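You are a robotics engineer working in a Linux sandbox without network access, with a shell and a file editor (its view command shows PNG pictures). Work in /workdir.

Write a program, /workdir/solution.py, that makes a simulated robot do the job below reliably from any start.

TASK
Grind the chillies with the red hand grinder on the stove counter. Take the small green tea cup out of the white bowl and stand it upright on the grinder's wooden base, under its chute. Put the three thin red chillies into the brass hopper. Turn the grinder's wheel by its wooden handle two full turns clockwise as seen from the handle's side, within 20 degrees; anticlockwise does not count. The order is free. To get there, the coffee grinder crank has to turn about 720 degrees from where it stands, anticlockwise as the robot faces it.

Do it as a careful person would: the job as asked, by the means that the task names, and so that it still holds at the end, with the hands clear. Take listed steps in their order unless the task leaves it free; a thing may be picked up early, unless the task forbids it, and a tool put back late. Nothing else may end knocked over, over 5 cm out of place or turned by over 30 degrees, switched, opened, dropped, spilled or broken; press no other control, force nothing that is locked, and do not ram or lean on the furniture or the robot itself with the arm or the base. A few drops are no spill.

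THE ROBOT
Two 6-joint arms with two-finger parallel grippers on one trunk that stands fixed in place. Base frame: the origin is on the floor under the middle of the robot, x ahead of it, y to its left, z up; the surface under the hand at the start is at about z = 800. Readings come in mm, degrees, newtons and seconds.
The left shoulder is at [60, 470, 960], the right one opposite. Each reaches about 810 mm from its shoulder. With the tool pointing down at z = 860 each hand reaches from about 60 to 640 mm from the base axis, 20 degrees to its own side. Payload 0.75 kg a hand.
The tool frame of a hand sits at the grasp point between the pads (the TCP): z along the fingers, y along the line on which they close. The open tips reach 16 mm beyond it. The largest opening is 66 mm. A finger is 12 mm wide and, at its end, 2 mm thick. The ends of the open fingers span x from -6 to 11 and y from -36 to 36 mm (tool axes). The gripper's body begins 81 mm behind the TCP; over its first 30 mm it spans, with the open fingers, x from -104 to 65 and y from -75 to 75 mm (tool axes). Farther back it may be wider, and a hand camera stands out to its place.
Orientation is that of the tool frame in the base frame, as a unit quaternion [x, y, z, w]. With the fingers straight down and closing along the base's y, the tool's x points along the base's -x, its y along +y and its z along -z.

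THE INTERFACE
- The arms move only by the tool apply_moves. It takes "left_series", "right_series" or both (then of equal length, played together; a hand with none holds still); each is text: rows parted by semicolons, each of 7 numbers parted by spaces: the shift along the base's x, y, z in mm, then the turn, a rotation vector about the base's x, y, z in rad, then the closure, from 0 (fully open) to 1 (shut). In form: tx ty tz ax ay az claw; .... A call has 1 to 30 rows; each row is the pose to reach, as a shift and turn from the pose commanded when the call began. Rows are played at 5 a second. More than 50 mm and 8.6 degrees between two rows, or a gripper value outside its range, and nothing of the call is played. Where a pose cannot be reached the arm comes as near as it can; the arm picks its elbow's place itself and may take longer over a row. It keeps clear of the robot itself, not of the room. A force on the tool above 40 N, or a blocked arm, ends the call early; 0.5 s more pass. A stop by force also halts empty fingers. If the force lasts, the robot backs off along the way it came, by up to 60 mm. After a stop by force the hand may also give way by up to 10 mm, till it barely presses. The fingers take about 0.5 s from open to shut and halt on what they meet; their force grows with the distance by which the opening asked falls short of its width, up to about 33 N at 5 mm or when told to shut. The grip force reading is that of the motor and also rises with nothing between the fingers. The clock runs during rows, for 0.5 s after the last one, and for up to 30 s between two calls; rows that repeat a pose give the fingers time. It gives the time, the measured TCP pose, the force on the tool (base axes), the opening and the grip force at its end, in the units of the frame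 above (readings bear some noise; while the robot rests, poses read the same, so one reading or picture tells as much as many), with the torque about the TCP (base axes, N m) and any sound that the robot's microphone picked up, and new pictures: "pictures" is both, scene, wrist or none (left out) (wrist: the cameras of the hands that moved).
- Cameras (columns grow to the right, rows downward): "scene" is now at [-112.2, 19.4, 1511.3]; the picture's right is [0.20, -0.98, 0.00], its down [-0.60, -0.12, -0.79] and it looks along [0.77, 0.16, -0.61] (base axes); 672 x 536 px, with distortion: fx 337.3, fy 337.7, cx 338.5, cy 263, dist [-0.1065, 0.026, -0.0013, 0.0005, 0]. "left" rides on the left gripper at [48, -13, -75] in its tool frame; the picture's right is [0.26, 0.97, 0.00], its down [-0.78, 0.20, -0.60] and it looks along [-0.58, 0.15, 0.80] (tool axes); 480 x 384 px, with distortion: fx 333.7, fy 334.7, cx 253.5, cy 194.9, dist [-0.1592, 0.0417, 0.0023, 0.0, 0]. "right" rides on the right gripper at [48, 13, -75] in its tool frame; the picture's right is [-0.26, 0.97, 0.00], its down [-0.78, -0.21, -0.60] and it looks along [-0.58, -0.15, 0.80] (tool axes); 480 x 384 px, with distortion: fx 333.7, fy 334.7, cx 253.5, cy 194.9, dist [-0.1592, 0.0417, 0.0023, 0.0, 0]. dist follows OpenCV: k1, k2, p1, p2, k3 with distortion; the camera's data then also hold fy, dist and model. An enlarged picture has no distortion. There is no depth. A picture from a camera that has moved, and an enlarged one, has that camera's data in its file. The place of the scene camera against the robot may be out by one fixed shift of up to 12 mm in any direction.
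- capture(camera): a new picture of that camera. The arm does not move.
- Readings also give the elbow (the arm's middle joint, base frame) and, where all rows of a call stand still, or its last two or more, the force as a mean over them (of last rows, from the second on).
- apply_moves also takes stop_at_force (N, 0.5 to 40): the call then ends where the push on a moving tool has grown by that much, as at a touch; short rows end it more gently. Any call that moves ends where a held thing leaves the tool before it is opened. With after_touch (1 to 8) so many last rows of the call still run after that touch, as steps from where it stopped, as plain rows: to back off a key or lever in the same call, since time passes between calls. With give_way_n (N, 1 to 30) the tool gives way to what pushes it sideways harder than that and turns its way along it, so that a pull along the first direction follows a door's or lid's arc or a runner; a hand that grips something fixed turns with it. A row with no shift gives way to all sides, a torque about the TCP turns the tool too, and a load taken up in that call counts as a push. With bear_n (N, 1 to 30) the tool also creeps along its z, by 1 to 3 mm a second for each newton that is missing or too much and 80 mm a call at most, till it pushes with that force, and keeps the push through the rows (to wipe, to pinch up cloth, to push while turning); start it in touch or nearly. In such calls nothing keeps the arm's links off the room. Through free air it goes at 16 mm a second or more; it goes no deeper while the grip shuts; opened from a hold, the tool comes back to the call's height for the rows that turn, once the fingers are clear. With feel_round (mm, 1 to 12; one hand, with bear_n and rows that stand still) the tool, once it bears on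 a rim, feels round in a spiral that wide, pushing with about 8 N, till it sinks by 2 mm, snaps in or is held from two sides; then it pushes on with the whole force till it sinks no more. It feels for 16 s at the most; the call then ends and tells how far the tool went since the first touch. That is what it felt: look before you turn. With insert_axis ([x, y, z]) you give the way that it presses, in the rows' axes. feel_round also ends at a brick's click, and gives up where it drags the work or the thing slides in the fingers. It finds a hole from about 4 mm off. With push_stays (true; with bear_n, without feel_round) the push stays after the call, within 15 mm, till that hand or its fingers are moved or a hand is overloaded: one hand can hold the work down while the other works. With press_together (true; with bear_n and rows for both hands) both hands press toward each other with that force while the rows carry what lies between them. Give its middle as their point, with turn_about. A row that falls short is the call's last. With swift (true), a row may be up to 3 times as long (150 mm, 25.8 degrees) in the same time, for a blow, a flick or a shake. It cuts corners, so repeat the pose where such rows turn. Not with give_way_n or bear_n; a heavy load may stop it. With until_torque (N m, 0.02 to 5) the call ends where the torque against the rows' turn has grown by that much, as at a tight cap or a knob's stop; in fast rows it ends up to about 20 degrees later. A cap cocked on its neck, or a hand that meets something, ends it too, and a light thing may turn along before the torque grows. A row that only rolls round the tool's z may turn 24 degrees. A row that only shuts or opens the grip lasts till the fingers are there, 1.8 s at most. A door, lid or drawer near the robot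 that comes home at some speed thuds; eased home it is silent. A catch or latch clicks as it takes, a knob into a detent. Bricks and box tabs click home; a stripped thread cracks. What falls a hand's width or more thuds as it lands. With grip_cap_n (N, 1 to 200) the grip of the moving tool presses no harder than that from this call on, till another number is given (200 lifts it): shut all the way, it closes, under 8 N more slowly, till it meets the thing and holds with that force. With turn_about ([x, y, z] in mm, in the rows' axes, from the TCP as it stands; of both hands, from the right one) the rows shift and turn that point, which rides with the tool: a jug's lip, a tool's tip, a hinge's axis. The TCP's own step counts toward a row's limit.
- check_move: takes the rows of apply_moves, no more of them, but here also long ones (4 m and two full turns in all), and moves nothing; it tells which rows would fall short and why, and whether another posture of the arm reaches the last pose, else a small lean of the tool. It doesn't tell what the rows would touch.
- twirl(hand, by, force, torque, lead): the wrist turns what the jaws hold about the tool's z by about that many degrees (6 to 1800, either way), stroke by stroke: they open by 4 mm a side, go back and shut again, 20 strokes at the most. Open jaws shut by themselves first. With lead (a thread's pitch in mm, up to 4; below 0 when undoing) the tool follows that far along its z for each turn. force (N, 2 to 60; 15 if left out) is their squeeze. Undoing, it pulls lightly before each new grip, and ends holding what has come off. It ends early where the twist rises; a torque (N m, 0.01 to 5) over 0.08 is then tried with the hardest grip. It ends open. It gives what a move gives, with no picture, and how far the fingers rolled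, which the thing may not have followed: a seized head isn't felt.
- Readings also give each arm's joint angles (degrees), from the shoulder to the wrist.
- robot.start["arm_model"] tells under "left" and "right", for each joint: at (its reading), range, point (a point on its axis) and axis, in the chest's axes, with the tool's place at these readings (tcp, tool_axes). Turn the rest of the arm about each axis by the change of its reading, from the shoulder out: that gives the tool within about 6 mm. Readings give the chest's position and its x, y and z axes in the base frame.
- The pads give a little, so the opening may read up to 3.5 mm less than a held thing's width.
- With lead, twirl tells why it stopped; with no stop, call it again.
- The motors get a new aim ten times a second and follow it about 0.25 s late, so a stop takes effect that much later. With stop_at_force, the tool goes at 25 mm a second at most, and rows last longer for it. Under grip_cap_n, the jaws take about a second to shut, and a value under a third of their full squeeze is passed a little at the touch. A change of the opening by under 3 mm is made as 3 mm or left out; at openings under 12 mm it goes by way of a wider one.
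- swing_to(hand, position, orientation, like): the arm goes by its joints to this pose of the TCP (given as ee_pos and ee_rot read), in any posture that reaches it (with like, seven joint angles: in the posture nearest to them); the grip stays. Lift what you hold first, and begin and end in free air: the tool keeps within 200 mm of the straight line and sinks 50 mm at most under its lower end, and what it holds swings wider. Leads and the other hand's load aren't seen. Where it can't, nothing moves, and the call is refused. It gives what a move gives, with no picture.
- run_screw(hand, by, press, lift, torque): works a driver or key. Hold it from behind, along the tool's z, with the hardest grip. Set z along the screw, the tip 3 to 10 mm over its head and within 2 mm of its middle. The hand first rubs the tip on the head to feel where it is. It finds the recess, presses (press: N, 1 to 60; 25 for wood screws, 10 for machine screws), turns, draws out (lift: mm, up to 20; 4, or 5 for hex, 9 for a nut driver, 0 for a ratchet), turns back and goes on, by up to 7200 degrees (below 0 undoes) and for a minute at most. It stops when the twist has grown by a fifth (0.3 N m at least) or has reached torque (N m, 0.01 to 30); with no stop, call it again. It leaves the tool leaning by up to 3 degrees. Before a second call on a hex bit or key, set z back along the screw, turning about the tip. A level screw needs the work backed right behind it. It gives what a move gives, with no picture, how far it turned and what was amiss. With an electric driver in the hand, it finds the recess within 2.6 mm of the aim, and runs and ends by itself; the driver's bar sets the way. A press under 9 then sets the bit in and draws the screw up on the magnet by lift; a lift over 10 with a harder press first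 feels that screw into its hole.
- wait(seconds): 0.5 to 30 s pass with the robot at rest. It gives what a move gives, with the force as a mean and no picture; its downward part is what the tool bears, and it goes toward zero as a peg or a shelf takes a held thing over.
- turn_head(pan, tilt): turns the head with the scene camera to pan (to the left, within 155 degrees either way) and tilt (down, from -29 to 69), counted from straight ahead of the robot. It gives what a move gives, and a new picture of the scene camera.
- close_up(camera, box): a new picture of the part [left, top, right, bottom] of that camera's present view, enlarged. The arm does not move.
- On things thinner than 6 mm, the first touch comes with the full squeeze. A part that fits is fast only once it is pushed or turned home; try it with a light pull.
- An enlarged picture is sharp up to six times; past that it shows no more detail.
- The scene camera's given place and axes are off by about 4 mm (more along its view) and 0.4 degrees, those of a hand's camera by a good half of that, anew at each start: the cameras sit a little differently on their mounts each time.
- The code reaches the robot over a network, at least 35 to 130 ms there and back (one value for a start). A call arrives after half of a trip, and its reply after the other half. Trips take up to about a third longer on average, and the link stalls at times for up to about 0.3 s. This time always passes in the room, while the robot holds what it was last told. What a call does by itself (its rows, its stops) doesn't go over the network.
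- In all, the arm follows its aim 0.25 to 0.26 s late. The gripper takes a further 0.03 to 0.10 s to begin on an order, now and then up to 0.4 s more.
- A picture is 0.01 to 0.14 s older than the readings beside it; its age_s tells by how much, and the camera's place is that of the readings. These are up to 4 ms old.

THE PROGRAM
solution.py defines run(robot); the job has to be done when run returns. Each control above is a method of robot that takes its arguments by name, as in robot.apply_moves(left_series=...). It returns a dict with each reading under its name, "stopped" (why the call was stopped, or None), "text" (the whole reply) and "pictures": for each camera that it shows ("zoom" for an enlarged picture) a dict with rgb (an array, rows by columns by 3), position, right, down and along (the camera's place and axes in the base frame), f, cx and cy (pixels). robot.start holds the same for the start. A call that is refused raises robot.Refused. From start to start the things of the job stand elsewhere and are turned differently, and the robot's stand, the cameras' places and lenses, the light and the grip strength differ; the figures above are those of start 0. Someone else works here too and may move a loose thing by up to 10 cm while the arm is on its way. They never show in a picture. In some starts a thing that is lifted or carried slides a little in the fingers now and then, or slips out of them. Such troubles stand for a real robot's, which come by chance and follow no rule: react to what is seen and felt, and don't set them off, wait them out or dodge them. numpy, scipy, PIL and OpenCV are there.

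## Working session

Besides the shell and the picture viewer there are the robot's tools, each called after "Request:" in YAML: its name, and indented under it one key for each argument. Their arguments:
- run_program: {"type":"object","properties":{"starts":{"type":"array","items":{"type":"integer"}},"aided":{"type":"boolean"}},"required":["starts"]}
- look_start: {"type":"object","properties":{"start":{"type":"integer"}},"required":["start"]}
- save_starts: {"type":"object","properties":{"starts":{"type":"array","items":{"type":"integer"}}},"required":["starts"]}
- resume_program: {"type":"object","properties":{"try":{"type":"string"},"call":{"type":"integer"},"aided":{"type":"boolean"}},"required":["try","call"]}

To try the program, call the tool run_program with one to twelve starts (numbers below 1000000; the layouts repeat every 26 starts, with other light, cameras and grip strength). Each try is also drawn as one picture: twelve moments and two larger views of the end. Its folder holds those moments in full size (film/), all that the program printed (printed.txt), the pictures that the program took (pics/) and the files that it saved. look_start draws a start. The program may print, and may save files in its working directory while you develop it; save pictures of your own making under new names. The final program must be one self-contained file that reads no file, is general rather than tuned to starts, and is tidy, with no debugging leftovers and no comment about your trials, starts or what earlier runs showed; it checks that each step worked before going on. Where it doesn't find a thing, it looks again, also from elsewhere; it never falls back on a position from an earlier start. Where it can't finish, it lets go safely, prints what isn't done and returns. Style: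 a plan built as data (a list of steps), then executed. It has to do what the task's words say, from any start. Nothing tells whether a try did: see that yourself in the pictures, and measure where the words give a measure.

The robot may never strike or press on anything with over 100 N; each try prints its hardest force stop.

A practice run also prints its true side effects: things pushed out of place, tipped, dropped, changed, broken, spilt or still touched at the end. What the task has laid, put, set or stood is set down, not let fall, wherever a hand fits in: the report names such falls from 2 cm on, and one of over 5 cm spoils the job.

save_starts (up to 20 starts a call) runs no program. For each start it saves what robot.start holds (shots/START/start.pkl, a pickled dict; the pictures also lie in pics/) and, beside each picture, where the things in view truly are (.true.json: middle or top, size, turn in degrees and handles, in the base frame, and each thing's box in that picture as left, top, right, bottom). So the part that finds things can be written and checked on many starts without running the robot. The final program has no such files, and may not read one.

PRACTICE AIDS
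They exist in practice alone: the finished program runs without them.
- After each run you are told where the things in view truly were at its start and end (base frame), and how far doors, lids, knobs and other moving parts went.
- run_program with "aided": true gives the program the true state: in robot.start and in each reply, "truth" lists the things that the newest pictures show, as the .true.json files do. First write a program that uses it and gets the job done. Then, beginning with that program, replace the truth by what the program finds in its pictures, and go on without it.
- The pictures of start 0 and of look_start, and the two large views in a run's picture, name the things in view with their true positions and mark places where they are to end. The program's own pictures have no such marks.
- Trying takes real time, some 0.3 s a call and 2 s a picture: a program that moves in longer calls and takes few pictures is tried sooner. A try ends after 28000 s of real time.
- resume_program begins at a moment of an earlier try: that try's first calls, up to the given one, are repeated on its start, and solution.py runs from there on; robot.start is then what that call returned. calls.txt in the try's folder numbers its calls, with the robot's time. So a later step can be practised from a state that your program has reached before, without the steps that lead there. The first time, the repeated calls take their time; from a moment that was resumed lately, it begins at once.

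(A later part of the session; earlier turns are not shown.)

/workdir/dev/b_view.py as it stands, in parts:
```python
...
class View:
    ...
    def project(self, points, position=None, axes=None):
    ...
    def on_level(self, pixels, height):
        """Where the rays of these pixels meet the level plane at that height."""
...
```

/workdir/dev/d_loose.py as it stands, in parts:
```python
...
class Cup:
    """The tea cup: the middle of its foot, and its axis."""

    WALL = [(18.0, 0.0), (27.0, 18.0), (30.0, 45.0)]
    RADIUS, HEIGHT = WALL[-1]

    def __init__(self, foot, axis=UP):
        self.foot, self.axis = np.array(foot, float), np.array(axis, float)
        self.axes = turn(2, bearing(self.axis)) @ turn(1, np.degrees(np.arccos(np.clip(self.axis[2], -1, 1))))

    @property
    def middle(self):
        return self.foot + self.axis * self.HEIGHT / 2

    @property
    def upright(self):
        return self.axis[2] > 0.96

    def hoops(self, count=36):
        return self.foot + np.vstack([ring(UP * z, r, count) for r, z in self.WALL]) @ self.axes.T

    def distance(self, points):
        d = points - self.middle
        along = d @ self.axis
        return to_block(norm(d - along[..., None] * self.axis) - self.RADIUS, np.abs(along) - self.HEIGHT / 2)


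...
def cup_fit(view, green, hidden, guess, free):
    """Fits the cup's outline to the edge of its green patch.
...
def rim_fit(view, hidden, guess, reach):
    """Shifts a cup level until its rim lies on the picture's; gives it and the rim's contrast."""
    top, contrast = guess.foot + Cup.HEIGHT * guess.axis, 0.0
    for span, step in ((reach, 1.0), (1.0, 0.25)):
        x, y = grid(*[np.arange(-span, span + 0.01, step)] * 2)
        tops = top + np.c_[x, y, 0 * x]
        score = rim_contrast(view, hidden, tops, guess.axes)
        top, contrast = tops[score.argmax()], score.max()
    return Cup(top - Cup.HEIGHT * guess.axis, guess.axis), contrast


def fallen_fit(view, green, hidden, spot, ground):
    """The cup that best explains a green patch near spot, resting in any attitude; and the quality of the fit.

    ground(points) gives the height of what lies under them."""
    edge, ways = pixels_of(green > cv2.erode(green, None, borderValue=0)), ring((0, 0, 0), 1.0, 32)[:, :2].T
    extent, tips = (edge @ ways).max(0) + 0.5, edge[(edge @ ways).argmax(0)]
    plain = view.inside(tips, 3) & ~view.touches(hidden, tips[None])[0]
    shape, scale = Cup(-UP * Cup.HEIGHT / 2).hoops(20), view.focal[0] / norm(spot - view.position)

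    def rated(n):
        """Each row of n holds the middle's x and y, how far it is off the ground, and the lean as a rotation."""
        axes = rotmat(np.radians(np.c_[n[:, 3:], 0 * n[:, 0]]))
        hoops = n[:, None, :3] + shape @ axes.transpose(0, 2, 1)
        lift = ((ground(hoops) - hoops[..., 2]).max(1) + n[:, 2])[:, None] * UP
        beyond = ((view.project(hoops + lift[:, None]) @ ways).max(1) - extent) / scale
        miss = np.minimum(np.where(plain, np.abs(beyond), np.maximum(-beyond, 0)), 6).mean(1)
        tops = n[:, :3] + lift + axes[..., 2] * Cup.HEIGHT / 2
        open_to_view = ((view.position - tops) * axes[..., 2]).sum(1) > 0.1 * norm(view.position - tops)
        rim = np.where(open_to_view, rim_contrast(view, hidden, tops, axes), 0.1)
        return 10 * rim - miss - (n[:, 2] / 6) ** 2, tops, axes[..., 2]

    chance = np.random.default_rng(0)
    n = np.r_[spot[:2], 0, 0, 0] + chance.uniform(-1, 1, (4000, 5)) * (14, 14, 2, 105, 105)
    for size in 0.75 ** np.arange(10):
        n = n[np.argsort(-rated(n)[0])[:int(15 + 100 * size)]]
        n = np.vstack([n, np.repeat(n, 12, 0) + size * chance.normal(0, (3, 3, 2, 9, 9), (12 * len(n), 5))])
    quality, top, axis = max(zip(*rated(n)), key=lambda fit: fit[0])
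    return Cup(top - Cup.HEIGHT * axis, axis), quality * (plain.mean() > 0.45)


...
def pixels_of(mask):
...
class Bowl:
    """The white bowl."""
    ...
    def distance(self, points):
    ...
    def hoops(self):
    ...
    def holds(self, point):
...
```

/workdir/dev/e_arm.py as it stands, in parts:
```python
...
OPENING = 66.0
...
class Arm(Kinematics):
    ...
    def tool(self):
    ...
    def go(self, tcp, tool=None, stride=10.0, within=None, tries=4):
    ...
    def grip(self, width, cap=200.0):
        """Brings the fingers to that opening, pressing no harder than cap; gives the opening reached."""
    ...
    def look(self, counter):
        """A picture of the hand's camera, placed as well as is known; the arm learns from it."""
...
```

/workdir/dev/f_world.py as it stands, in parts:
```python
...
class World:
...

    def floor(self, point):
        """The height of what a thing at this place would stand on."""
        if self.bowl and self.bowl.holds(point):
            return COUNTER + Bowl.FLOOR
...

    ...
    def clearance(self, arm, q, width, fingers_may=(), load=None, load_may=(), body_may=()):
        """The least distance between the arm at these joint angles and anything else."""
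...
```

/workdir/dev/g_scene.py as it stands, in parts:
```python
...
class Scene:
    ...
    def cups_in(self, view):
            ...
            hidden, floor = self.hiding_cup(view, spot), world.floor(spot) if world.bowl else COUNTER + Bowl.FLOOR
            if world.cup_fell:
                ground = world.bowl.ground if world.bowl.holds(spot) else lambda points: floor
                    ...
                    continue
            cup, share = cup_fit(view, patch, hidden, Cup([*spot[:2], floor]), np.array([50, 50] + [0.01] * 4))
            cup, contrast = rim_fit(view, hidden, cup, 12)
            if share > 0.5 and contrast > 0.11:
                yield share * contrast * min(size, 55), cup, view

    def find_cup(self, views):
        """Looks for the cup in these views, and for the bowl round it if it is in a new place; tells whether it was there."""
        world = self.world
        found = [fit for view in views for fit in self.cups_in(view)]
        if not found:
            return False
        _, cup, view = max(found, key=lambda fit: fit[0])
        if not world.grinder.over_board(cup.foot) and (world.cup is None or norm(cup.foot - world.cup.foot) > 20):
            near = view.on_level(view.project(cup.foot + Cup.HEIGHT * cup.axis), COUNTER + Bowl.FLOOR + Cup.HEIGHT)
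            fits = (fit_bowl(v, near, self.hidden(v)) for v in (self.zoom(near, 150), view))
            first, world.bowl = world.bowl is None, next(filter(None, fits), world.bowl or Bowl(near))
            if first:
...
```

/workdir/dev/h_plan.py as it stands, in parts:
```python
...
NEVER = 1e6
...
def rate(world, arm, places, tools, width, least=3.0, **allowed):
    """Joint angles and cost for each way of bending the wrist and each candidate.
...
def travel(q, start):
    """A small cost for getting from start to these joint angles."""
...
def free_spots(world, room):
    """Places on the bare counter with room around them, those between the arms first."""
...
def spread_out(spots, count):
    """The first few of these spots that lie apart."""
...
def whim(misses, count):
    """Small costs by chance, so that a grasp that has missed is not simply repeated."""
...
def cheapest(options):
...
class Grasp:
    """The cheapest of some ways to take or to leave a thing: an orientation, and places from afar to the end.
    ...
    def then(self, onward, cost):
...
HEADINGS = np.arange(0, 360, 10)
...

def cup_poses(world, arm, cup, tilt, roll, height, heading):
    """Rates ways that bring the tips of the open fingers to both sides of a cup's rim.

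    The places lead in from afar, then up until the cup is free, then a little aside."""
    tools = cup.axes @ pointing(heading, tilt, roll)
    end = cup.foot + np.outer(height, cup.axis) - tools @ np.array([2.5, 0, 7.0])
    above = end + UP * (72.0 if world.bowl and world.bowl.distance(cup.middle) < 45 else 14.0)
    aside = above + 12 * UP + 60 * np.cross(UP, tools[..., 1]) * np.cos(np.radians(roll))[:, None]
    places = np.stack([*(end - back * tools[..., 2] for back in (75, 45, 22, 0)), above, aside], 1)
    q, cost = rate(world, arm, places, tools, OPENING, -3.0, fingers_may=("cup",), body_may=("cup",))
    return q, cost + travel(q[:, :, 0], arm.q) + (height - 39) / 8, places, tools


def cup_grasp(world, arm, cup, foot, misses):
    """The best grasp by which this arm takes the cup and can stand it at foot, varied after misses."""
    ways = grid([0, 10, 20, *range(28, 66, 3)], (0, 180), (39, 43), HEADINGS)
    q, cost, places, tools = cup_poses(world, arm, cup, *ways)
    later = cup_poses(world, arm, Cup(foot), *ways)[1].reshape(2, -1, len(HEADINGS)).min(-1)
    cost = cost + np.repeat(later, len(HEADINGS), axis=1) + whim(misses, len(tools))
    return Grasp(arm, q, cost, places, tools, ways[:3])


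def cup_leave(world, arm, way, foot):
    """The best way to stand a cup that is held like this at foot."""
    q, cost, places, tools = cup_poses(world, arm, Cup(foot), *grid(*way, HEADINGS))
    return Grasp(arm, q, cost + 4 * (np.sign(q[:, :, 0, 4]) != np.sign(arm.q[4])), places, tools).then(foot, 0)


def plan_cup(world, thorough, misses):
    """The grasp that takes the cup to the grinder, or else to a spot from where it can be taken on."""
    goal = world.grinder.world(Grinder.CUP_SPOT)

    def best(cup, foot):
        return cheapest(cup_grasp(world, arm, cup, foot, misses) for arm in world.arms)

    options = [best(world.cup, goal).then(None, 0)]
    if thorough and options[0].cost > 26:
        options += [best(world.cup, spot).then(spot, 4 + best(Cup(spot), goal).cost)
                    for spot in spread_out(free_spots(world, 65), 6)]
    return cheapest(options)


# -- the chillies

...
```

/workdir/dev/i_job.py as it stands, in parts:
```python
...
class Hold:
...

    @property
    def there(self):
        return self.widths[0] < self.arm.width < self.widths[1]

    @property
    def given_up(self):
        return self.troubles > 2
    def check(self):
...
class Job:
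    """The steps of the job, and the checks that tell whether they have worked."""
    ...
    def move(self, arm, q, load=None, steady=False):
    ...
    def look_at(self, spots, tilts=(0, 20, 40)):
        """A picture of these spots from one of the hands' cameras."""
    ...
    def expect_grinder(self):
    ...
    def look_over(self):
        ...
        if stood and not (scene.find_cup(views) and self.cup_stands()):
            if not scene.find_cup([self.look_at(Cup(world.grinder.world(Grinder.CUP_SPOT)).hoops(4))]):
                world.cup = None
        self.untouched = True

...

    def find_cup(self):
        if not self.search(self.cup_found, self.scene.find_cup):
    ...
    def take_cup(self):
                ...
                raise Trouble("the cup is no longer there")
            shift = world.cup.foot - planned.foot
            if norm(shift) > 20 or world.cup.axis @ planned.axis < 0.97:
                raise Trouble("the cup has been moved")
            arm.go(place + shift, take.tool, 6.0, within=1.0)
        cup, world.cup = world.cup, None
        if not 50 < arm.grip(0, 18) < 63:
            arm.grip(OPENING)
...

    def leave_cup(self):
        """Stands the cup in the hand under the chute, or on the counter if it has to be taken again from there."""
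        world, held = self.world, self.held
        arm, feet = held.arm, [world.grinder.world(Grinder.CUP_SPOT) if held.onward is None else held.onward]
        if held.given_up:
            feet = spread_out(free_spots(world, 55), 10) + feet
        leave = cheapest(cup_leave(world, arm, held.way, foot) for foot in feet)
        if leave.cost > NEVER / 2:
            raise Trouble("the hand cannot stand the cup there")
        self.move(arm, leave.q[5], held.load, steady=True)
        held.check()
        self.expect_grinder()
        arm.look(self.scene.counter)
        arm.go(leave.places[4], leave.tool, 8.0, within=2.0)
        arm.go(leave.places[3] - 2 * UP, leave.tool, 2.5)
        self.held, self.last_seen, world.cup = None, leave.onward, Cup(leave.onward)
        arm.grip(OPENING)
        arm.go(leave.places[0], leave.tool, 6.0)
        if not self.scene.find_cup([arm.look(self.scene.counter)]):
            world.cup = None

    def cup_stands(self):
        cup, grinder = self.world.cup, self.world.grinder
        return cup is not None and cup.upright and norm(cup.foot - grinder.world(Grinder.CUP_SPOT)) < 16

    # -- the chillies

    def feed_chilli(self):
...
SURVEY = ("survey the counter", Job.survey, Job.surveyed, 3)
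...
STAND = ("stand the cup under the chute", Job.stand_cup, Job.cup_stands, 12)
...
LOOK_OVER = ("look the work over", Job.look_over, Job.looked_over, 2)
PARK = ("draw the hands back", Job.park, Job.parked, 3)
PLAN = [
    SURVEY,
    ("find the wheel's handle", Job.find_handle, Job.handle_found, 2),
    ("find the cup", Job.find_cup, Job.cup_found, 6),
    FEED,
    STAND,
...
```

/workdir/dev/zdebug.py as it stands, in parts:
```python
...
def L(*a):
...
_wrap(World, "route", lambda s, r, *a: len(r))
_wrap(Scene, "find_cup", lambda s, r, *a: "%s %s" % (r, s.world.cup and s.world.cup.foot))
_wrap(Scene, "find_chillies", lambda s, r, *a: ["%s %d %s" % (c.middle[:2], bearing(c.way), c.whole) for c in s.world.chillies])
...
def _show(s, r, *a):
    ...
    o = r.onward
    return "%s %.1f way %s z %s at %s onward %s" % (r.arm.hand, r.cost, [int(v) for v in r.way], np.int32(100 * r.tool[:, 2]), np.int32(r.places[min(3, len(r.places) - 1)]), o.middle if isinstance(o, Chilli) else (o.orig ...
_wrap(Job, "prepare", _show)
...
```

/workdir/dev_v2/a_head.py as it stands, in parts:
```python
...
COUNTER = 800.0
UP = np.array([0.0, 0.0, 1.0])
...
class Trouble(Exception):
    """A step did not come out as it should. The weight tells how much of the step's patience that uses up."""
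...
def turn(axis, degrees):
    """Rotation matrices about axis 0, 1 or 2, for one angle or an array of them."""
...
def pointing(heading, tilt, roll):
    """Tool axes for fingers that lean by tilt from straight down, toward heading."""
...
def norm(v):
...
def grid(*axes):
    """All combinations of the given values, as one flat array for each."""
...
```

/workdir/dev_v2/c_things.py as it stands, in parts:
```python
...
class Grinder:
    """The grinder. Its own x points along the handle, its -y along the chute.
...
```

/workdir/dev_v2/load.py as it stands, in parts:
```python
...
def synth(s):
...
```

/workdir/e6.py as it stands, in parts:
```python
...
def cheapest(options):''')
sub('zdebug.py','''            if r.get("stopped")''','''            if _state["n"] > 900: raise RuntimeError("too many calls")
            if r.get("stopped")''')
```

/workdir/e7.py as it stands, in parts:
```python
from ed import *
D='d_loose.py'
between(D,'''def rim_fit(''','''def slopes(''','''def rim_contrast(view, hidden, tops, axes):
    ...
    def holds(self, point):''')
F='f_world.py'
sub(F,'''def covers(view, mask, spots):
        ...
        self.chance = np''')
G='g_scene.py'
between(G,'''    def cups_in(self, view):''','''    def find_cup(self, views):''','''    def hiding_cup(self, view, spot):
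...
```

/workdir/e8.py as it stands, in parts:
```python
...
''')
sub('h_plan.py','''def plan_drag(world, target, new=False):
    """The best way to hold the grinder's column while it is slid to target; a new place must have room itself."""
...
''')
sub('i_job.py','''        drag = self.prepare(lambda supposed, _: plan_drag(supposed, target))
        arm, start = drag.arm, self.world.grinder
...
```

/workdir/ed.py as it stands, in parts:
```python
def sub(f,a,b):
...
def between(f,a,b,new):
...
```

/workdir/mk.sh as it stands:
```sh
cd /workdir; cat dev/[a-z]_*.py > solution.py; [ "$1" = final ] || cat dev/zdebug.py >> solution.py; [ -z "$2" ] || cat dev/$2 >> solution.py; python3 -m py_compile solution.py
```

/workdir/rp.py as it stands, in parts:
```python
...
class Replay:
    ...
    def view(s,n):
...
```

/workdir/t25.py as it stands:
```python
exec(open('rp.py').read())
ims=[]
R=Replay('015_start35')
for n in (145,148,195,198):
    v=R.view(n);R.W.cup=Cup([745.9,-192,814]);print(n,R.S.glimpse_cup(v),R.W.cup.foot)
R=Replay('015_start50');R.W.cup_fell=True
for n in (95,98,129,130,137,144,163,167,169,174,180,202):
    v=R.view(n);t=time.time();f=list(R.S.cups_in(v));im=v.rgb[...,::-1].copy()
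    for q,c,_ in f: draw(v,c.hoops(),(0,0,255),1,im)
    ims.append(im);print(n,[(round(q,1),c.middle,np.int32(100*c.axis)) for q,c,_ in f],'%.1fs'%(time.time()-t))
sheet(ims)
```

View /workdir/m0.png

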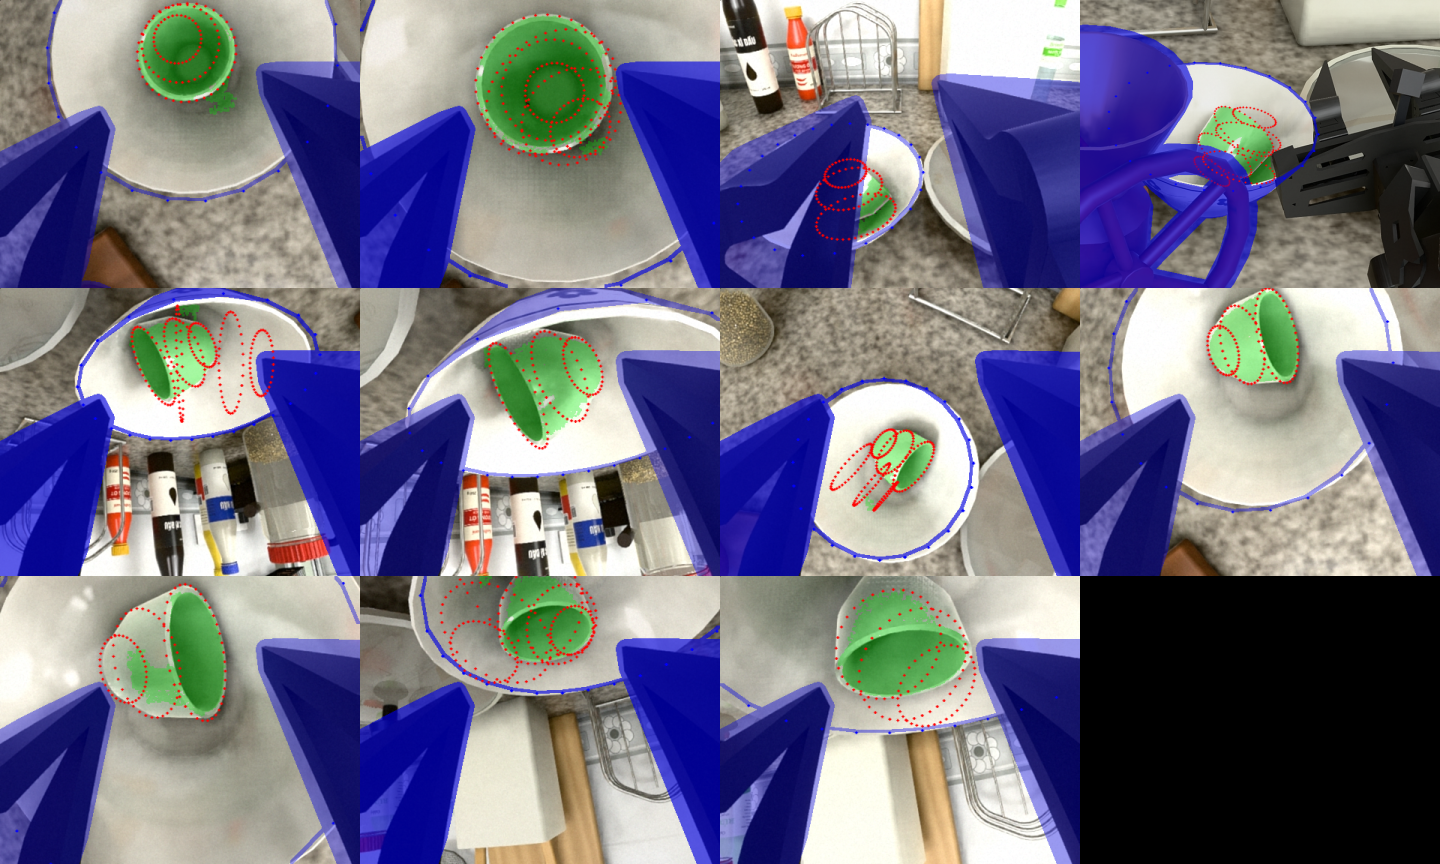

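```bash
cd /workdir; for r in runs/014_start{20,7,19,21,10,23,9} runs/015*; do echo $r; grep -a "prepare.*way \[[0-9]*, [0-9]*, [34][0-9]\] z\|(0, 18)\|left the tool" $r/log.txt | grep -av STOP | cut -c1-120; done
```

```text
runs/014_start20
102   226 prepare left 6.3 way [37, 0, 43] z [ -8  59 -79] at [ 293 1029  864] onward None 
115   245 grip ('left', (0, 18), 56.6) (5s)
runs/014_start7
 88   197 prepare right 7.2 way [28, 0, 39] z [ 42  19 -88] at [ 645 -187  860] onward [380.4 139.9 800. ] (50s)
100   244 grip ('right', (0, 18), 54.5) (6s)
118   297 prepare left 1.0 way [49, 0, 39] z [ -1 -75 -65] at [379 143 845] onward None (100s)
128   317 grip ('left', (0, 18), 57.8) (5s)
runs/014_start19
153   446 prepare right 7.5 way [40, 0, 43] z [ 49  40 -76] at [636 -81 863] onward None 
170   473 grip ('right', (0, 18), 57.8) 
runs/014_start21
189   502 prepare right 16.7 way [49, 180, 43] z [ 69  28 -65] at [663 -87 859] onward None 
205   527 grip ('right', (0, 18), 54.6) (6s)
206   530 TROUBLE the right arm was stopped: stopped in row 10 (right hand): the held thing left the tool; the commanded
220   541 prepare right 16.9 way [49, 180, 43] z [ 56  50 -65] at [664 -79 859] onward None 
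233   564 grip ('right', (0, 18), 58.4) (5s)
242   597 prepare right 2.5 way [64, 0, 39] z [ 16  88 -43] at [507 -76 844] onward None 
256   620 grip ('right', (0, 18), 57.7) 
runs/014_start10
138   319 prepare right 11.0 way [43, 0, 43] z [ 59  33 -73] at [ 680 -135  863] onward None 
149   341 grip ('right', (0, 18), 55.4) (6s)
runs/014_start23
156   387 prepare right 6.1 way [37, 0, 43] z [ 49  34 -79] at [ 592 -143  864] onward None (5s)
172   413 grip ('right', (0, 18), 56.9) 
runs/014_start9
 81   174 prepare right 32.0 way [52, 0, 39] z [ 77  15 -61] at [ 731 -187  859] onward [456.5 120.2 800. ] (32s)
 94   210 grip ('right', (0, 18), 55.9) (5s)
105   240 prepare left 2.0 way [46, 0, 39] z [-42 -58 -69] at [460 122 845] onward None 
122   268 prepare left 6.5 way [37, 0, 43] z [-42 -42 -79] at [449 204 864] onward None 
126   277 prepare left 6.1 way [40, 0, 43] z [ 41  49 -76] at [466 220 863] onward None 
134   299 grip ('left', (0, 18), 0.0) (13s)
137   302 prepare left 5.7 way [40, 0, 43] z [ 41  49 -76] at [466 220 863] onward None 
145   314 prepare left 5.7 way [40, 0, 43] z [ 49  40 -76] at [463 185 863] onward None 
153   328 grip ('left', (0, 18), 0.0) (12s)
156   331 prepare left 5.7 way [40, 0, 43] z [ 49  40 -76] at [463 185 863] onward None 
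164   346 grip ('left', (0, 18), 1.9) (10s)
167   350 prepare left 5.7 way [40, 0, 43] z [ 49  40 -76] at [463 185 863] onward None 
175   364 grip ('left', (0, 18), 0.0) (10s)
178   368 prepare left 5.7 way [40, 0, 43] z [ 49  40 -76] at [463 185 863] onward None 
188   384 grip ('left', (0, 18), 0.7) (8s)
191   388 prepare left 5.7 way [40, 0, 43] z [ 49  40 -76] at [463 185 863] onward None 
203   406 grip ('left', (0, 18), 0.0) (8s)
206   410 prepare left 5.7 way [40, 0, 43] z [ 49  40 -76] at [463 185 863] onward None 
218   428 grip ('left', (0, 18), 0.0) (9s)
229   437 prepare left 6.5 way [40, 0, 43] z [ 49  40 -76] at [463 185 863] onward None 
237   457 grip ('left', (0, 18), 0.0) (10s)
240   460 prepare left 5.7 way [40, 0, 43] z [ 49  40 -76] at [463 185 863] onward None 
248   474 grip ('left', (0, 18), 0.0) (9s)
251   478 prepare left 5.7 way [40, 0, 43] z [ 49  40 -76] at [463 185 863] onward None 
264   489 prepare left 6.2 way [37, 0, 43] z [-41 -43 -79] at [435 223 864] onward None 
268   498 prepare left 6.0 way [40, 0, 43] z [ 56  29 -76] at [458 234 863] onward None 
273   510 prepare left 7.1 way [40, 0, 43] z [ 43  47 -76] at [432 211 863] onward None 
283   528 grip ('left', (0, 18), 0.0) (9s)
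286   532 prepare left 6.8 way [40, 0, 43] z [ 43  47 -76] at [432 211 863] onward None 
294   547 grip ('left', (0, 18), 0.0) (9s)
297   550 prepare left 6.8 way [40, 0, 43] z [ 43  47 -76] at [432 211 863] onward None 
306   566 grip ('left', (0, 18), 0.0) (9s)
309   569 prepare left 5.7 way [40, 0, 43] z [ 43  46 -76] at [435 216 863] onward None 
317   584 grip ('left', (0, 18), 0.0) (10s)
320   587 prepare left 5.7 way [40, 0, 43] z [ 43  46 -76] at [435 216 863] onward None 
328   602 grip ('left', (0, 18), 0.0) (10s)
331   606 prepare left 5.7 way [40, 0, 43] z [ 43  46 -76] at [435 216 863] onward None 
339   620 grip ('left', (0, 18), 0.0) (9s)
394   776 prepare left 6.4 way [40, 0, 43] z [ 43  46 -76] at [435 216 863] onward None 
402   796 grip ('left', (0, 18), 0.0) (7s)
405   800 prepare left 5.7 way [40, 0, 43] z [ 43  46 -76] at [435 216 863] onward None 
417   818 grip ('left', (0, 18), 0.0) (9s)
420   822 prepare left 6.2 way [40, 0, 43] z [ 50  40 -76] at [434 223 863] onward None 
428   836 grip ('left', (0, 18), 0.0) (7s)
431   839 prepare left 6.2 way [40, 0, 43] z [ 50  40 -76] at [434 223 863] onward None 
439   853 grip ('left', (0, 18), 0.0) (9s)
442   856 prepare left 6.2 way [40, 0, 43] z [ 50  40 -76] at [434 223 863] onward None 
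450   870 grip ('left', (0, 18), 0.0) (10s)
453   874 prepare left 6.2 way [40, 0, 43] z [ 50  40 -76] at [434 223 863] onward None 
461   887 grip ('left', (0, 18), 0.0) (11s)
464   891 prepare left 6.2 way [40, 0, 43] z [ 50  40 -76] at [434 223 863] onward None 
472   904 grip ('left', (0, 18), 0.0) (9s)
475   908 prepare left 6.2 way [40, 0, 43] z [ 50  40 -76] at [434 223 863] onward None 
487   926 grip ('left', (0, 18), 0.0) (10s)
490   929 prepare left 6.2 way [40, 0, 43] z [ 50  40 -76] at [434 223 863] onward None 
498   944 grip ('left', (0, 18), 0.0) (11s)
501   947 prepare left 6.2 way [40, 0, 43] z [ 50  40 -76] at [434 223 863] onward None 
512   964 grip ('left', (0, 18), 0.0) (9s)
515   968 prepare left 6.2 way [40, 0, 43] z [ 50  40 -76] at [434 223 863] onward None 
523   983 grip ('left', (0, 18), 0.0) (10s)
526   986 prepare left 6.2 way [40, 0, 43] z [ 50  40 -76] at [434 223 863] onward None 
534  1000 grip ('left', (0, 18), 0.0) (12s)
runs/015_start26
 80   194 prepare right 12.3 way [52, 0, 39] z [ 78   6 -61] at [631 -82 859] onward None (44s)
 95   217 grip ('right', (0, 18), 58.9) (6s)
runs/015_start27
 97   244 prepare right 6.3 way [40, 0, 43] z [ 50  40 -76] at [627 -96 863] onward None 
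110   264 grip ('right', (0, 18), 58.1) 
runs/015_start28
 60   158 TROUBLE the left arm was stopped: stopped in row 2 (left hand): the held thing left the tool; the commanded po
 99   240 prepare right 17.6 way [52, 0, 39] z [ 78  -6 -61] at [627 -92 859] onward None 
116   267 grip ('right', (0, 18), 58.4) (5s)
runs/015_start32
 78   204 prepare right 8.1 way [40, 0, 43] z [ 56  30 -76] at [ 679 -137  863] onward None 
 91   229 grip ('right', (0, 18), 54.7) (5s)
 92   232 TROUBLE the right arm was stopped: stopped in row 11 (right hand): the held thing left the tool; the commanded
105   242 prepare right 11.5 way [37, 0, 43] z [ 53  27 -79] at [ 659 -135  864] onward None 
113   259 grip ('right', (0, 18), 54.7) (5s)
runs/015_start35
114   245 prepare right 20.9 way [52, 0, 39] z [ 77  12 -61] at [ 741 -192  859] onward [433.9 116.4 800. ] (15s)
131   277 prepare right 22.0 way [52, 0, 39] z [ 70  34 -61] at [ 742 -193  859] onward [433.9 116.4 800. ] (21s)
146   309 prepare right 22.2 way [52, 0, 43] z [ 77  12 -61] at [ 741 -193  863] onward [433.9 116.4 800. ] (16s)
161   342 prepare right 23.0 way [52, 0, 43] z [ 59  51 -61] at [ 742 -195  863] onward [433.9 116.4 800. ] (17s)
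173   378 grip ('right', (0, 18), 56.7) (4s)
183   404 prepare left 2.0 way [46, 0, 39] z [-50 -50 -69] at [427 119 845] onward None 
197   434 grip ('left', (0, 18), 53.9) (5s)
runs/015_start44
 78   194 prepare right 7.2 way [40, 0, 43] z [ 41  49 -76] at [625 -96 863] onward None 
 92   220 grip ('right', (0, 18), 58.6) (5s)
runs/015_start50
 70   162 prepare right 8.0 way [31, 180, 39] z [ 51   2 -85] at [ 679 -228  857] onward [395.4 114.9 800. ] (29s)
 80   200 grip ('right', (0, 18), 58.3) (4s)
 82   207 TROUBLE the right arm was stopped: stopped in row 5 (right hand): the held thing left the tool; the commanded 
105   236 prepare right 20.4 way [31, 0, 43] z [ 23  45 -85] at [ 663 -264  864] onward [395.4 114.9 800. ] (24s)
121   286 grip ('right', (0, 18), 0.0) (9s)
141   320 prepare right 10.2 way [34, 180, 39] z [ 55  -1 -82] at [ 689 -243  857] onward [395.4 114.9 800. ] (24s)
156   365 grip ('right', (0, 18), 3.4) (12s)
167   374 prepare right 16.3 way [37, 0, 43] z [ 59  -8 -79] at [ 692 -256  864] onward [395.4 114.9 800. ] (25s)
178   414 grip ('right', (0, 18), 58.7) 
197   466 prepare left 1.0 way [49, 0, 39] z [ -4 -75 -65] at [390 114 845] onward None (76s)
212   491 grip ('left', (0, 18), 54.3) (4s)
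```

```bash
cd /workdir; cat > e9.py <<'EOF'
from ed import *
between('h_plan.py','def cup_poses(','# -- the chillies','''def cup_poses(world, arm, cup, tilt, roll, height, heading):
    """Rates ways that bring the tips of the open fingers to both sides of a cup's rim.

    The places lead in from afar, then up until the cup is free, then a little aside."""
    tools = cup.axes @ pointing(heading, tilt, roll)
    end = cup.foot + np.outer(height, cup.axis) - tools @ np.array([2.5, 0, 7.0])
    above = end + UP * (72.0 if world.bowl and world.bowl.distance(cup.middle) < 45 else 14.0)
    aside = above + 12 * UP + 60 * np.cross(UP, tools[..., 1]) * np.cos(np.radians(roll))[:, None]
    places = np.stack([*(end - back * tools[..., 2] for back in (75, 45, 22, 0)), above, aside], 1)
    q, cost = rate(world, arm, places, tools, OPENING, -3.0, fingers_may=("cup",), body_may=("cup",))
    return q, cost + travel(q[:, :, 0], arm.q) + (height - 35) / 6, places, tools


def cup_grasp(world, arm, cup, goal, misses):
    """The best grasp by which this arm takes the cup and can leave it as goal is, varied after misses."""
    tilts = [0, 10, 20, *range(28, 66, 3)] if cup.upright else range(20, 131, 6)
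    ways = grid(tilts, (0, 180), (35, 39, 43), HEADINGS)
    q, cost, places, tools = cup_poses(world, arm, cup, *ways)
    later = cup_poses(world, arm, goal, *ways)[1].reshape(2, -1, len(HEADINGS)).min(-1)
    cost = cost + np.repeat(later, len(HEADINGS), axis=1) + whim(misses, len(tools))
    return Grasp(arm, q, cost, places, tools, ways[:3])


def cup_leave(world, arm, way, goal):
    """The best way to leave a cup that is held like this as goal is."""
    q, cost, places, tools = cup_poses(world, arm, goal, *grid(*way, HEADINGS))
    return Grasp(arm, q, cost + 4 * (np.sign(q[:, :, 0, 4]) != np.sign(arm.q[4])), places, tools).then(goal, 0)


def cup_beds(world, count, lying=False):
    """Ways in which the cup could stand, or lie on its side, on free spots of the counter."""
    spots = spread_out(free_spots(world, 65), count)
    if not lying:
        return [Cup(spot) for spot in spots]
    axes = (turn(2, np.arange(0, 360, 60)) @ turn(1, Cup.LYING))[..., 2]
    return [Cup(spot + 27 * UP - axis * Cup.HEIGHT / 2, axis) for spot in spots for axis in axes]


def plan_cup(world, thorough, misses):
    """The grasp that takes the cup to the grinder, or else to a spot from where it can be taken on."""
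    def best(cup, goal):
        return cheapest(cup_grasp(world, arm, cup, goal, misses) for arm in world.arms)

    def by_way_of(bed):
        take = best(world.cup, bed)
        return take.then(bed, 4 + best(bed, world.cup_goal()).cost if take.cost < NEVER / 2 else 0)

    options = [best(world.cup, world.cup_goal())]
    if thorough and options[0].cost > 28:
        options += map(by_way_of, cup_beds(world, 6))
    if thorough and cheapest(options).cost > NEVER / 2 and not world.cup.upright:
        options += map(by_way_of, cup_beds(world, 2, lying=True))
    return cheapest(options)


''')
sub('d_loose.py','''    RADIUS, HEIGHT = WALL[-1]
''','''    RADIUS, HEIGHT = WALL[-1]
    LYING = 84.0
''')
sub('d_loose.py','''    @property
    def upright(self):''','''    @property
    def top(self):
        return self.foot + self.axis * self.HEIGHT

    @property
    def upright(self):''')
sub('d_loose.py','top, contrast = guess.foot + Cup.HEIGHT * guess.axis, 0.0','top, contrast = guess.top, 0.0')
sub('d_loose.py','''        return 10 * rim - miss - (n[:, 2] / 6) ** 2, tops, axes[..., 2]
''','''        unsteady = (n[:, 2] / 6) ** 2 + np.maximum(lift[:, 2] - spot[2] - 6, 0) / 6
        return 10 * rim - miss - unsteady, tops, axes[..., 2]
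''')
sub('d_loose.py','''    return Cup(top - Cup.HEIGHT * axis, axis), quality * (plain.mean() > 0.45)
''','''    return Cup(top - Cup.HEIGHT * axis, axis), (quality + 1.2) * (plain.mean() > 0.45)
''')
sub('f_world.py','''    def floor(self, point):''','''    def cup_goal(self):
        return Cup(self.grinder.world(Grinder.CUP_SPOT))

    def floor(self, point):''')
between('g_scene.py','            if world.cup_fell:','    def find_cup','''            cup, share = cup_fit(view, patch, hidden, Cup([*spot[:2], floor]), np.array([50, 50] + [0.01] * 4))
            cup, contrast = rim_fit(view, hidden, cup, 12)
            if world.cup_fell and (share < 0.5 or contrast < 0.2):
                ground = world.bowl.ground if world.bowl.holds(spot) else lambda points: floor
                middle = view.on_level(pixels_of(patch).mean(0), floor + 28)
                fallen, quality = fallen_fit(view, patch, hidden, middle, ground)
                if quality > 0 and not fallen.upright:
                    yield 0.05 * quality * min(size, 55), fallen, view
                if quality <= 0 or not fallen.upright:
                    continue
            if share > 0.5 and contrast > 0.11:
                yield share * contrast * min(size, 55), cup, view

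''')
sub('g_scene.py','''            near = view.on_level(view.project(cup.foot + Cup.HEIGHT * cup.axis), COUNTER + Bowl.FLOOR + Cup.HEIGHT)
''','''            near = view.on_level(view.project(cup.top), COUNTER + Bowl.FLOOR + Cup.HEIGHT)
            near = near if cup.upright else world.bowl.centre + Bowl.HEIGHT * UP
''')
sub('i_job.py','''            shift = world.cup.foot - planned.foot
''','''            shift = world.cup.top - planned.top
''')
sub('i_job.py','''        cup, world.cup = world.cup, None
''','''        cup, world.cup, world.cup_fell = world.cup, None, True
''')
between('i_job.py','    def leave_cup(self):','    # -- the chillies','''    def leave_cup(self):
        """Stands the cup in the hand under the chute, or leaves it on the counter to be taken again from there."""
        world, held = self.world, self.held
        arm, goals = held.arm, [held.onward or world.cup_goal()]
        if held.given_up:
            goals += cup_beds(world, 10)
        leave = cheapest(cup_leave(world, arm, held.way, goal) for goal in goals)
        if leave.cost > NEVER / 2:
            raise Trouble("the hand cannot stand the cup there")
        self.move(arm, leave.q[5], held.load, steady=True)
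        held.check()
        self.expect_grinder()
        arm.look(self.scene.counter)
        arm.go(leave.places[4], leave.tool, 8.0, within=2.0)
        arm.go(leave.places[3] - 2 * UP, leave.tool, 2.5)
        self.held, self.last_seen = None, leave.onward.foot
        world.cup, world.cup_fell = leave.onward, not leave.onward.upright
        arm.grip(OPENING)
        arm.go(leave.places[0], leave.tool, 6.0)
        if not self.scene.find_cup([arm.look(self.scene.counter)]):
            world.cup, world.cup_fell = None, True

    def cup_stands(self):
        cup = self.world.cup
        return cup is not None and cup.upright and norm(cup.foot - self.world.cup_goal().foot) < 16

''')
sub('i_job.py','''            if not scene.find_cup([self.look_at(Cup(world.grinder.world(Grinder.CUP_SPOT)).hoops(4))]):
                world.cup = None
''','''            if not scene.find_cup([self.look_at(world.cup_goal().hoops(4))]):
                world.cup, world.cup_fell = None, True
''')
sub('zdebug.py','o.middle if isinstance(o, Chilli) else','o.middle if isinstance(o, Chilli) else (o.foot, o.axis) if isinstance(o, Cup) else')
sub('zdebug.py','''"%s %s" % (r, s.world.cup and s.world.cup.foot))''','''"%s %s %s" % (r, s.world.cup and s.world.cup.foot, "" if not s.world.cup or s.world.cup.axis[2] > 0.999 else np.int32(100 * s.world.cup.axis)))''')
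EOF
python3 e9.py; python3 t25.py; cat > t28.py <<'EOF'
import os;os.environ['OMP_NUM_THREADS']='1';os.environ['OPENBLAS_NUM_THREADS']='1'
exec(open('dev/load.py').read())
def show(p,t):
    o=p.onward
    print('  %s %.0f'%(p.arm.hand,p.cost),[int(v) for v in p.way],np.int32(100*p.tool[:,2]),o and (o.foot,o.axis),'%.0fs'%(time.time()-t),flush=True)
for s in map(int,sys.argv[1:]):
    W=synth(s);W.chillies=[];print(s,W.cup.foot,end='')
    t=time.time();show(plan_cup(W,True,0),t)
EOF
(python3 t28.py 1 2 3 4 5 6 7 8 > o1.txt &  python3 t28.py 9 10 11 12 13 21 24 > o2.txt; wait); cat o1.txt o2.txt
```

```text
145 True [ 755.1 -192.2  814. ]
148 True [ 745.9 -192.   814. ]
195 True [ 749.9 -190.2  814. ]
198 True [ 755.4 -185.   814. ]
95 [(np.float64(14.9), array([ 684.2, -227.3,  837.1]), array([ 0,  0, 99], dtype=int32))] 0.1s
98 [(np.float64(14.9), array([ 685.1, -227.5,  836.5]), array([ 0,  0, 99], dtype=int32))] 0.1s
129 [(np.float64(0.3), array([ 663.4, -247.5,  846.3]), array([-14, -57,  80], dtype=int32))] 0.4s
130 [(np.float64(3.5), array([ 679. , -241.6,  844.3]), array([ 62, -67,  39], dtype=int32))] 0.4s
137 [(np.float64(2.6), array([ 686.7, -242.9,  841.1]), array([ 59, -66,  46], dtype=int32))] 0.3s
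144 [(np.float64(1.3), array([ 686.7, -242.2,  841.5]), array([ 58, -67,  44], dtype=int32))] 0.3s
163 [(np.float64(7.4), array([ 700.6, -232.9,  844.2]), array([-15, -92,  33], dtype=int32))] 0.4s
167 [(np.float64(7.6), array([ 700. , -232.8,  842.9]), array([-14, -92,  34], dtype=int32))] 0.4s
169 [(np.float64(7.7), array([ 699. , -234.3,  842.5]), array([-12, -92,  35], dtype=int32))] 0.4s
174 [(np.float64(6.3), array([ 700.7, -232.9,  841.4]), array([-15, -92,  33], dtype=int32))] 0.4s
180 [] 0.4s
202 [(np.float64(13.0), array([ 694.1, -257.1,  836.5]), array([ 0,  0, 99], dtype=int32))] 0.2s
1 [635. -86. 814.]  right 8 [37, 0, 43] [ 52  30 -79] None 2s
2 [635. -86. 814.]  right 20 [49, 0, 35] [ 48  57 -65] None 2s
3 [635. -86. 814.]  right 8 [37, 0, 43] [ 52  30 -79] None 3s
4 [ 685. -136.  814.]  right 12 [43, 0, 43] [ 59  34 -73] None 2s
5 [ 635. -186.  814.]  right 8 [37, 0, 43] [ 52  30 -79] None 3s
6 [ 685. -136.  814.]  right 10 [40, 0, 43] [ 55  32 -76] None 2s
7 [ 635. -186.  814.]  right 8 [28, 0, 35] [ 40  23 -88] (array([367., 110., 800.]), array([0., 0., 1.])) 35s
8 [ 635. -136.  814.]  right 8 [37, 0, 43] [ 52  30 -79] None 2s
9 [ 735. -186.  814.]  right 33 [49, 0, 35] [ 70  25 -65] (array([455., 121., 800.]), array([0., 0., 1.])) 13s
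10 [ 685. -136.  814.]  right 12 [43, 0, 43] [ 59  34 -73] None 2s
11 [ 635. -186.  814.]  right 11 [37, 0, 39] [ 52  30 -79] None 3s
12 [ 685. -236.  814.]  right 10 [37, 0, 39] [ 56  20 -79] None 2s
13 [ 685. -136.  814.]  right 11 [40, 0, 43] [ 55  32 -76] None 2s
21 [685. -86. 814.]  right 18 [49, 0, 35] [ 65  37 -65] None 2s
24 [ 685. -236.  814.]  right 11 [31, 0, 35] [ 48  17 -85] (array([424., 108., 800.]), array([0., 0., 1.])) 25s
```

```bash
cd /workdir; cat > t29.py <<'EOF'
import os;os.environ['OMP_NUM_THREADS']='1';os.environ['OPENBLAS_NUM_THREADS']='1'
exec(open('dev/load.py').read())
for s in (1,6):
    W=synth(s);W.chillies=[];arm=W.arms[0]
    for h in (31,35,39,43):
        for tilt in (31,34,37,40,43,46,49):
            ways=grid([tilt],(0,180),[h],HEADINGS)
            q,c,pl,to=cup_poses(W,arm,W.cup,*ways);c2=cup_poses(W,arm,W.cup_goal(),*ways)[1]
            f,i=np.unravel_index(c.argmin(),c.shape)
            gap=W.clearance(arm,q[f,i],66,fingers_may=("cup",),body_may=("cup",)).min()
            print('%4.0f(%2.0f)+%3.0f'%(min(999,c.min()-(h-35)/6),gap,min(999,c2.min()-(h-35)/6)),end=' ')
        print(' h',h)
EOF
python3 t29.py
```

```text
 999(10)+ 11    7( 6)+  7    9( 3)+  4   11(-0)+  2   12(-1)+  1   12(-2)+  1  999(-9)+  1  h 31
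 999(14)+ 10    5(10)+  6    6( 6)+  4    8( 3)+  2   10( 0)+  1   11(-0)+  1   13(-2)+  1  h 35
 999(17)+  8    4(14)+  5    4(10)+  4    6( 6)+  2    8( 3)+  1   10( 1)+  1   10( 1)+  1  h 39
 999(19)+  7    3(18)+  5    2(14)+  3    4(10)+  2    6( 6)+  1    8( 3)+  1    9( 2)+  1  h 43
 999(-4)+ 11  999( 6)+  7   11( 3)+  5   12(-0)+  3   12(-1)+  2   12(-2)+  1  999(-10)+  1  h 31
 999(-1)+ 10  999(10)+  7    9( 6)+  4    9( 3)+  2   10( 0)+  1   11(-0)+  1   13(-2)+  1  h 35
 999( 1)+  8  999(14)+  6  999(10)+  4    7( 6)+  2    8( 3)+  1   10( 1)+  1   10( 1)+  1  h 39
 999( 3)+  7  999(18)+  5  999(14)+  3    5(10)+  2    6( 6)+  1    8( 3)+  1    9( 2)+  1  h 43
```

```bash
cd /workdir; sed -i 's|(height - 35) / 6|(height - 35) / 3|' dev/h_plan.py; cat > t30.py <<'EOF'
import os;os.environ['OMP_NUM_THREADS']='1';os.environ['OPENBLAS_NUM_THREADS']='1'
exec(open('dev/load.py').read())
def show(p,t):
    o=p.onward
    print('  %s %.0f'%(p.arm.hand,min(p.cost,999)),[int(v) for v in p.way],np.int32(100*p.tool[:,2]),o and (np.int32(o.foot),np.int32(100*o.axis)),'%.0fs'%(time.time()-t),flush=True)
for s in map(int,sys.argv[1:]):
    W=synth(s);W.chillies=[];b=W.bowl.centre
    for h in range(0,360,45):
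        ax=(turn(2,h)@turn(1,70))[:,2];W.cup=Cup(b+[8,0,42]-22.5*ax,ax);print(s,h,end='')
        t=time.time();show(plan_cup(W,True,0),t)
EOF
(python3 t30.py 1 > o1.txt &  python3 t30.py 6 > o2.txt; wait); cat o1.txt o2.txt
```

```text
1 0  right 15 [116, 180, 35] [ 71   0 -69] (array([ 390, -111,  824], dtype=int32), array([ 49, -86,  10], dtype=int32)) 78s
1 45  right 14 [110, 180, 35] [ 45  45 -76] (array([ 390, -111,  824], dtype=int32), array([ 49, -86,  10], dtype=int32)) 70s
1 90  right 20 [98, 180, 35] [ 75  34 -55] (array([ 390, -111,  824], dtype=int32), array([ 49, -86,  10], dtype=int32)) 74s
1 135  right 999 [26, 180, 35] [ 35 -66 -66] (array([ 372, -191,  800], dtype=int32), array([  0,   0, 100], dtype=int32)) 35s
1 180  right 16 [56, 180, 35] [ 42  77 -45] None 2s
1 225  right 24 [32, 0, 39] [ 76  19 -61] None 2s
1 270  right 16 [44, 0, 35] [ 65  59 -46] None 2s
1 315  right 19 [80, 0, 35] [ 60  59 -52] None 2s
6 0  right 34 [116, 180, 35] [ 71  15 -68] (array([384, 171, 824], dtype=int32), array([99,  0, 10], dtype=int32)) 28s
6 45  right 32 [116, 180, 35] [ 50  50 -69] (array([384, 171, 824], dtype=int32), array([99,  0, 10], dtype=int32)) 25s
6 90  left 999 [86, 180, 35] [-17  27 -94] (array([429, 171, 824], dtype=int32), array([-99,   0,  10], dtype=int32)) 26s
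6 135  right 15 [56, 0, 35] [ 85  24 -45] None 2s
6 180  right 14 [44, 0, 35] [ 59  65 -46] None 2s
6 225  right 18 [44, 0, 39] [ 88  -4 -46] None 2s
6 270  right 14 [68, 0, 35] [ 87  24 -42] None 2s
6 315  right 26 [86, 0, 43] [ 68  53 -49] None 2s
```

```bash
cd /workdir; cat > dev/x_tip.txt <<'EOF'

_plan_cup = plan_cup
_tips = {"left": 1}
def plan_cup(world, thorough, misses):
    if _tips["left"] and world.cup.upright and world.bowl.holds(world.cup.foot):
        opts = []
        for h in range(0, 360, 30):
            ax = (turn(2, h) @ turn(1, 72))[:, 2]
            bed = Cup(world.bowl.centre + [0, 0, 48] - 22.5 * ax, ax)
            g = cheapest(cup_grasp(world, arm, world.cup, bed, misses) for arm in world.arms).then(bed, 0)
            L("bed", h, g.cost)
            if g.cost < 30: opts.append(g)
        return opts[int(world.grinder.origin[0]) % len(opts)]
    return _plan_cup(world, thorough, misses)
_lc = Job.leave_cup
def _leave(s):
    tip = _tips["left"]
    _lc(s)
    if tip:
        _tips["left"] = 0; s.world.cup = None
Job.leave_cup = _leave
PLAN[:] = [SURVEY, PLAN[1], PLAN[2], STAND, LOOK_OVER, STAND, PARK]
EOF
sh mk.sh dev x_tip.txt
```

```text
(no output)
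```

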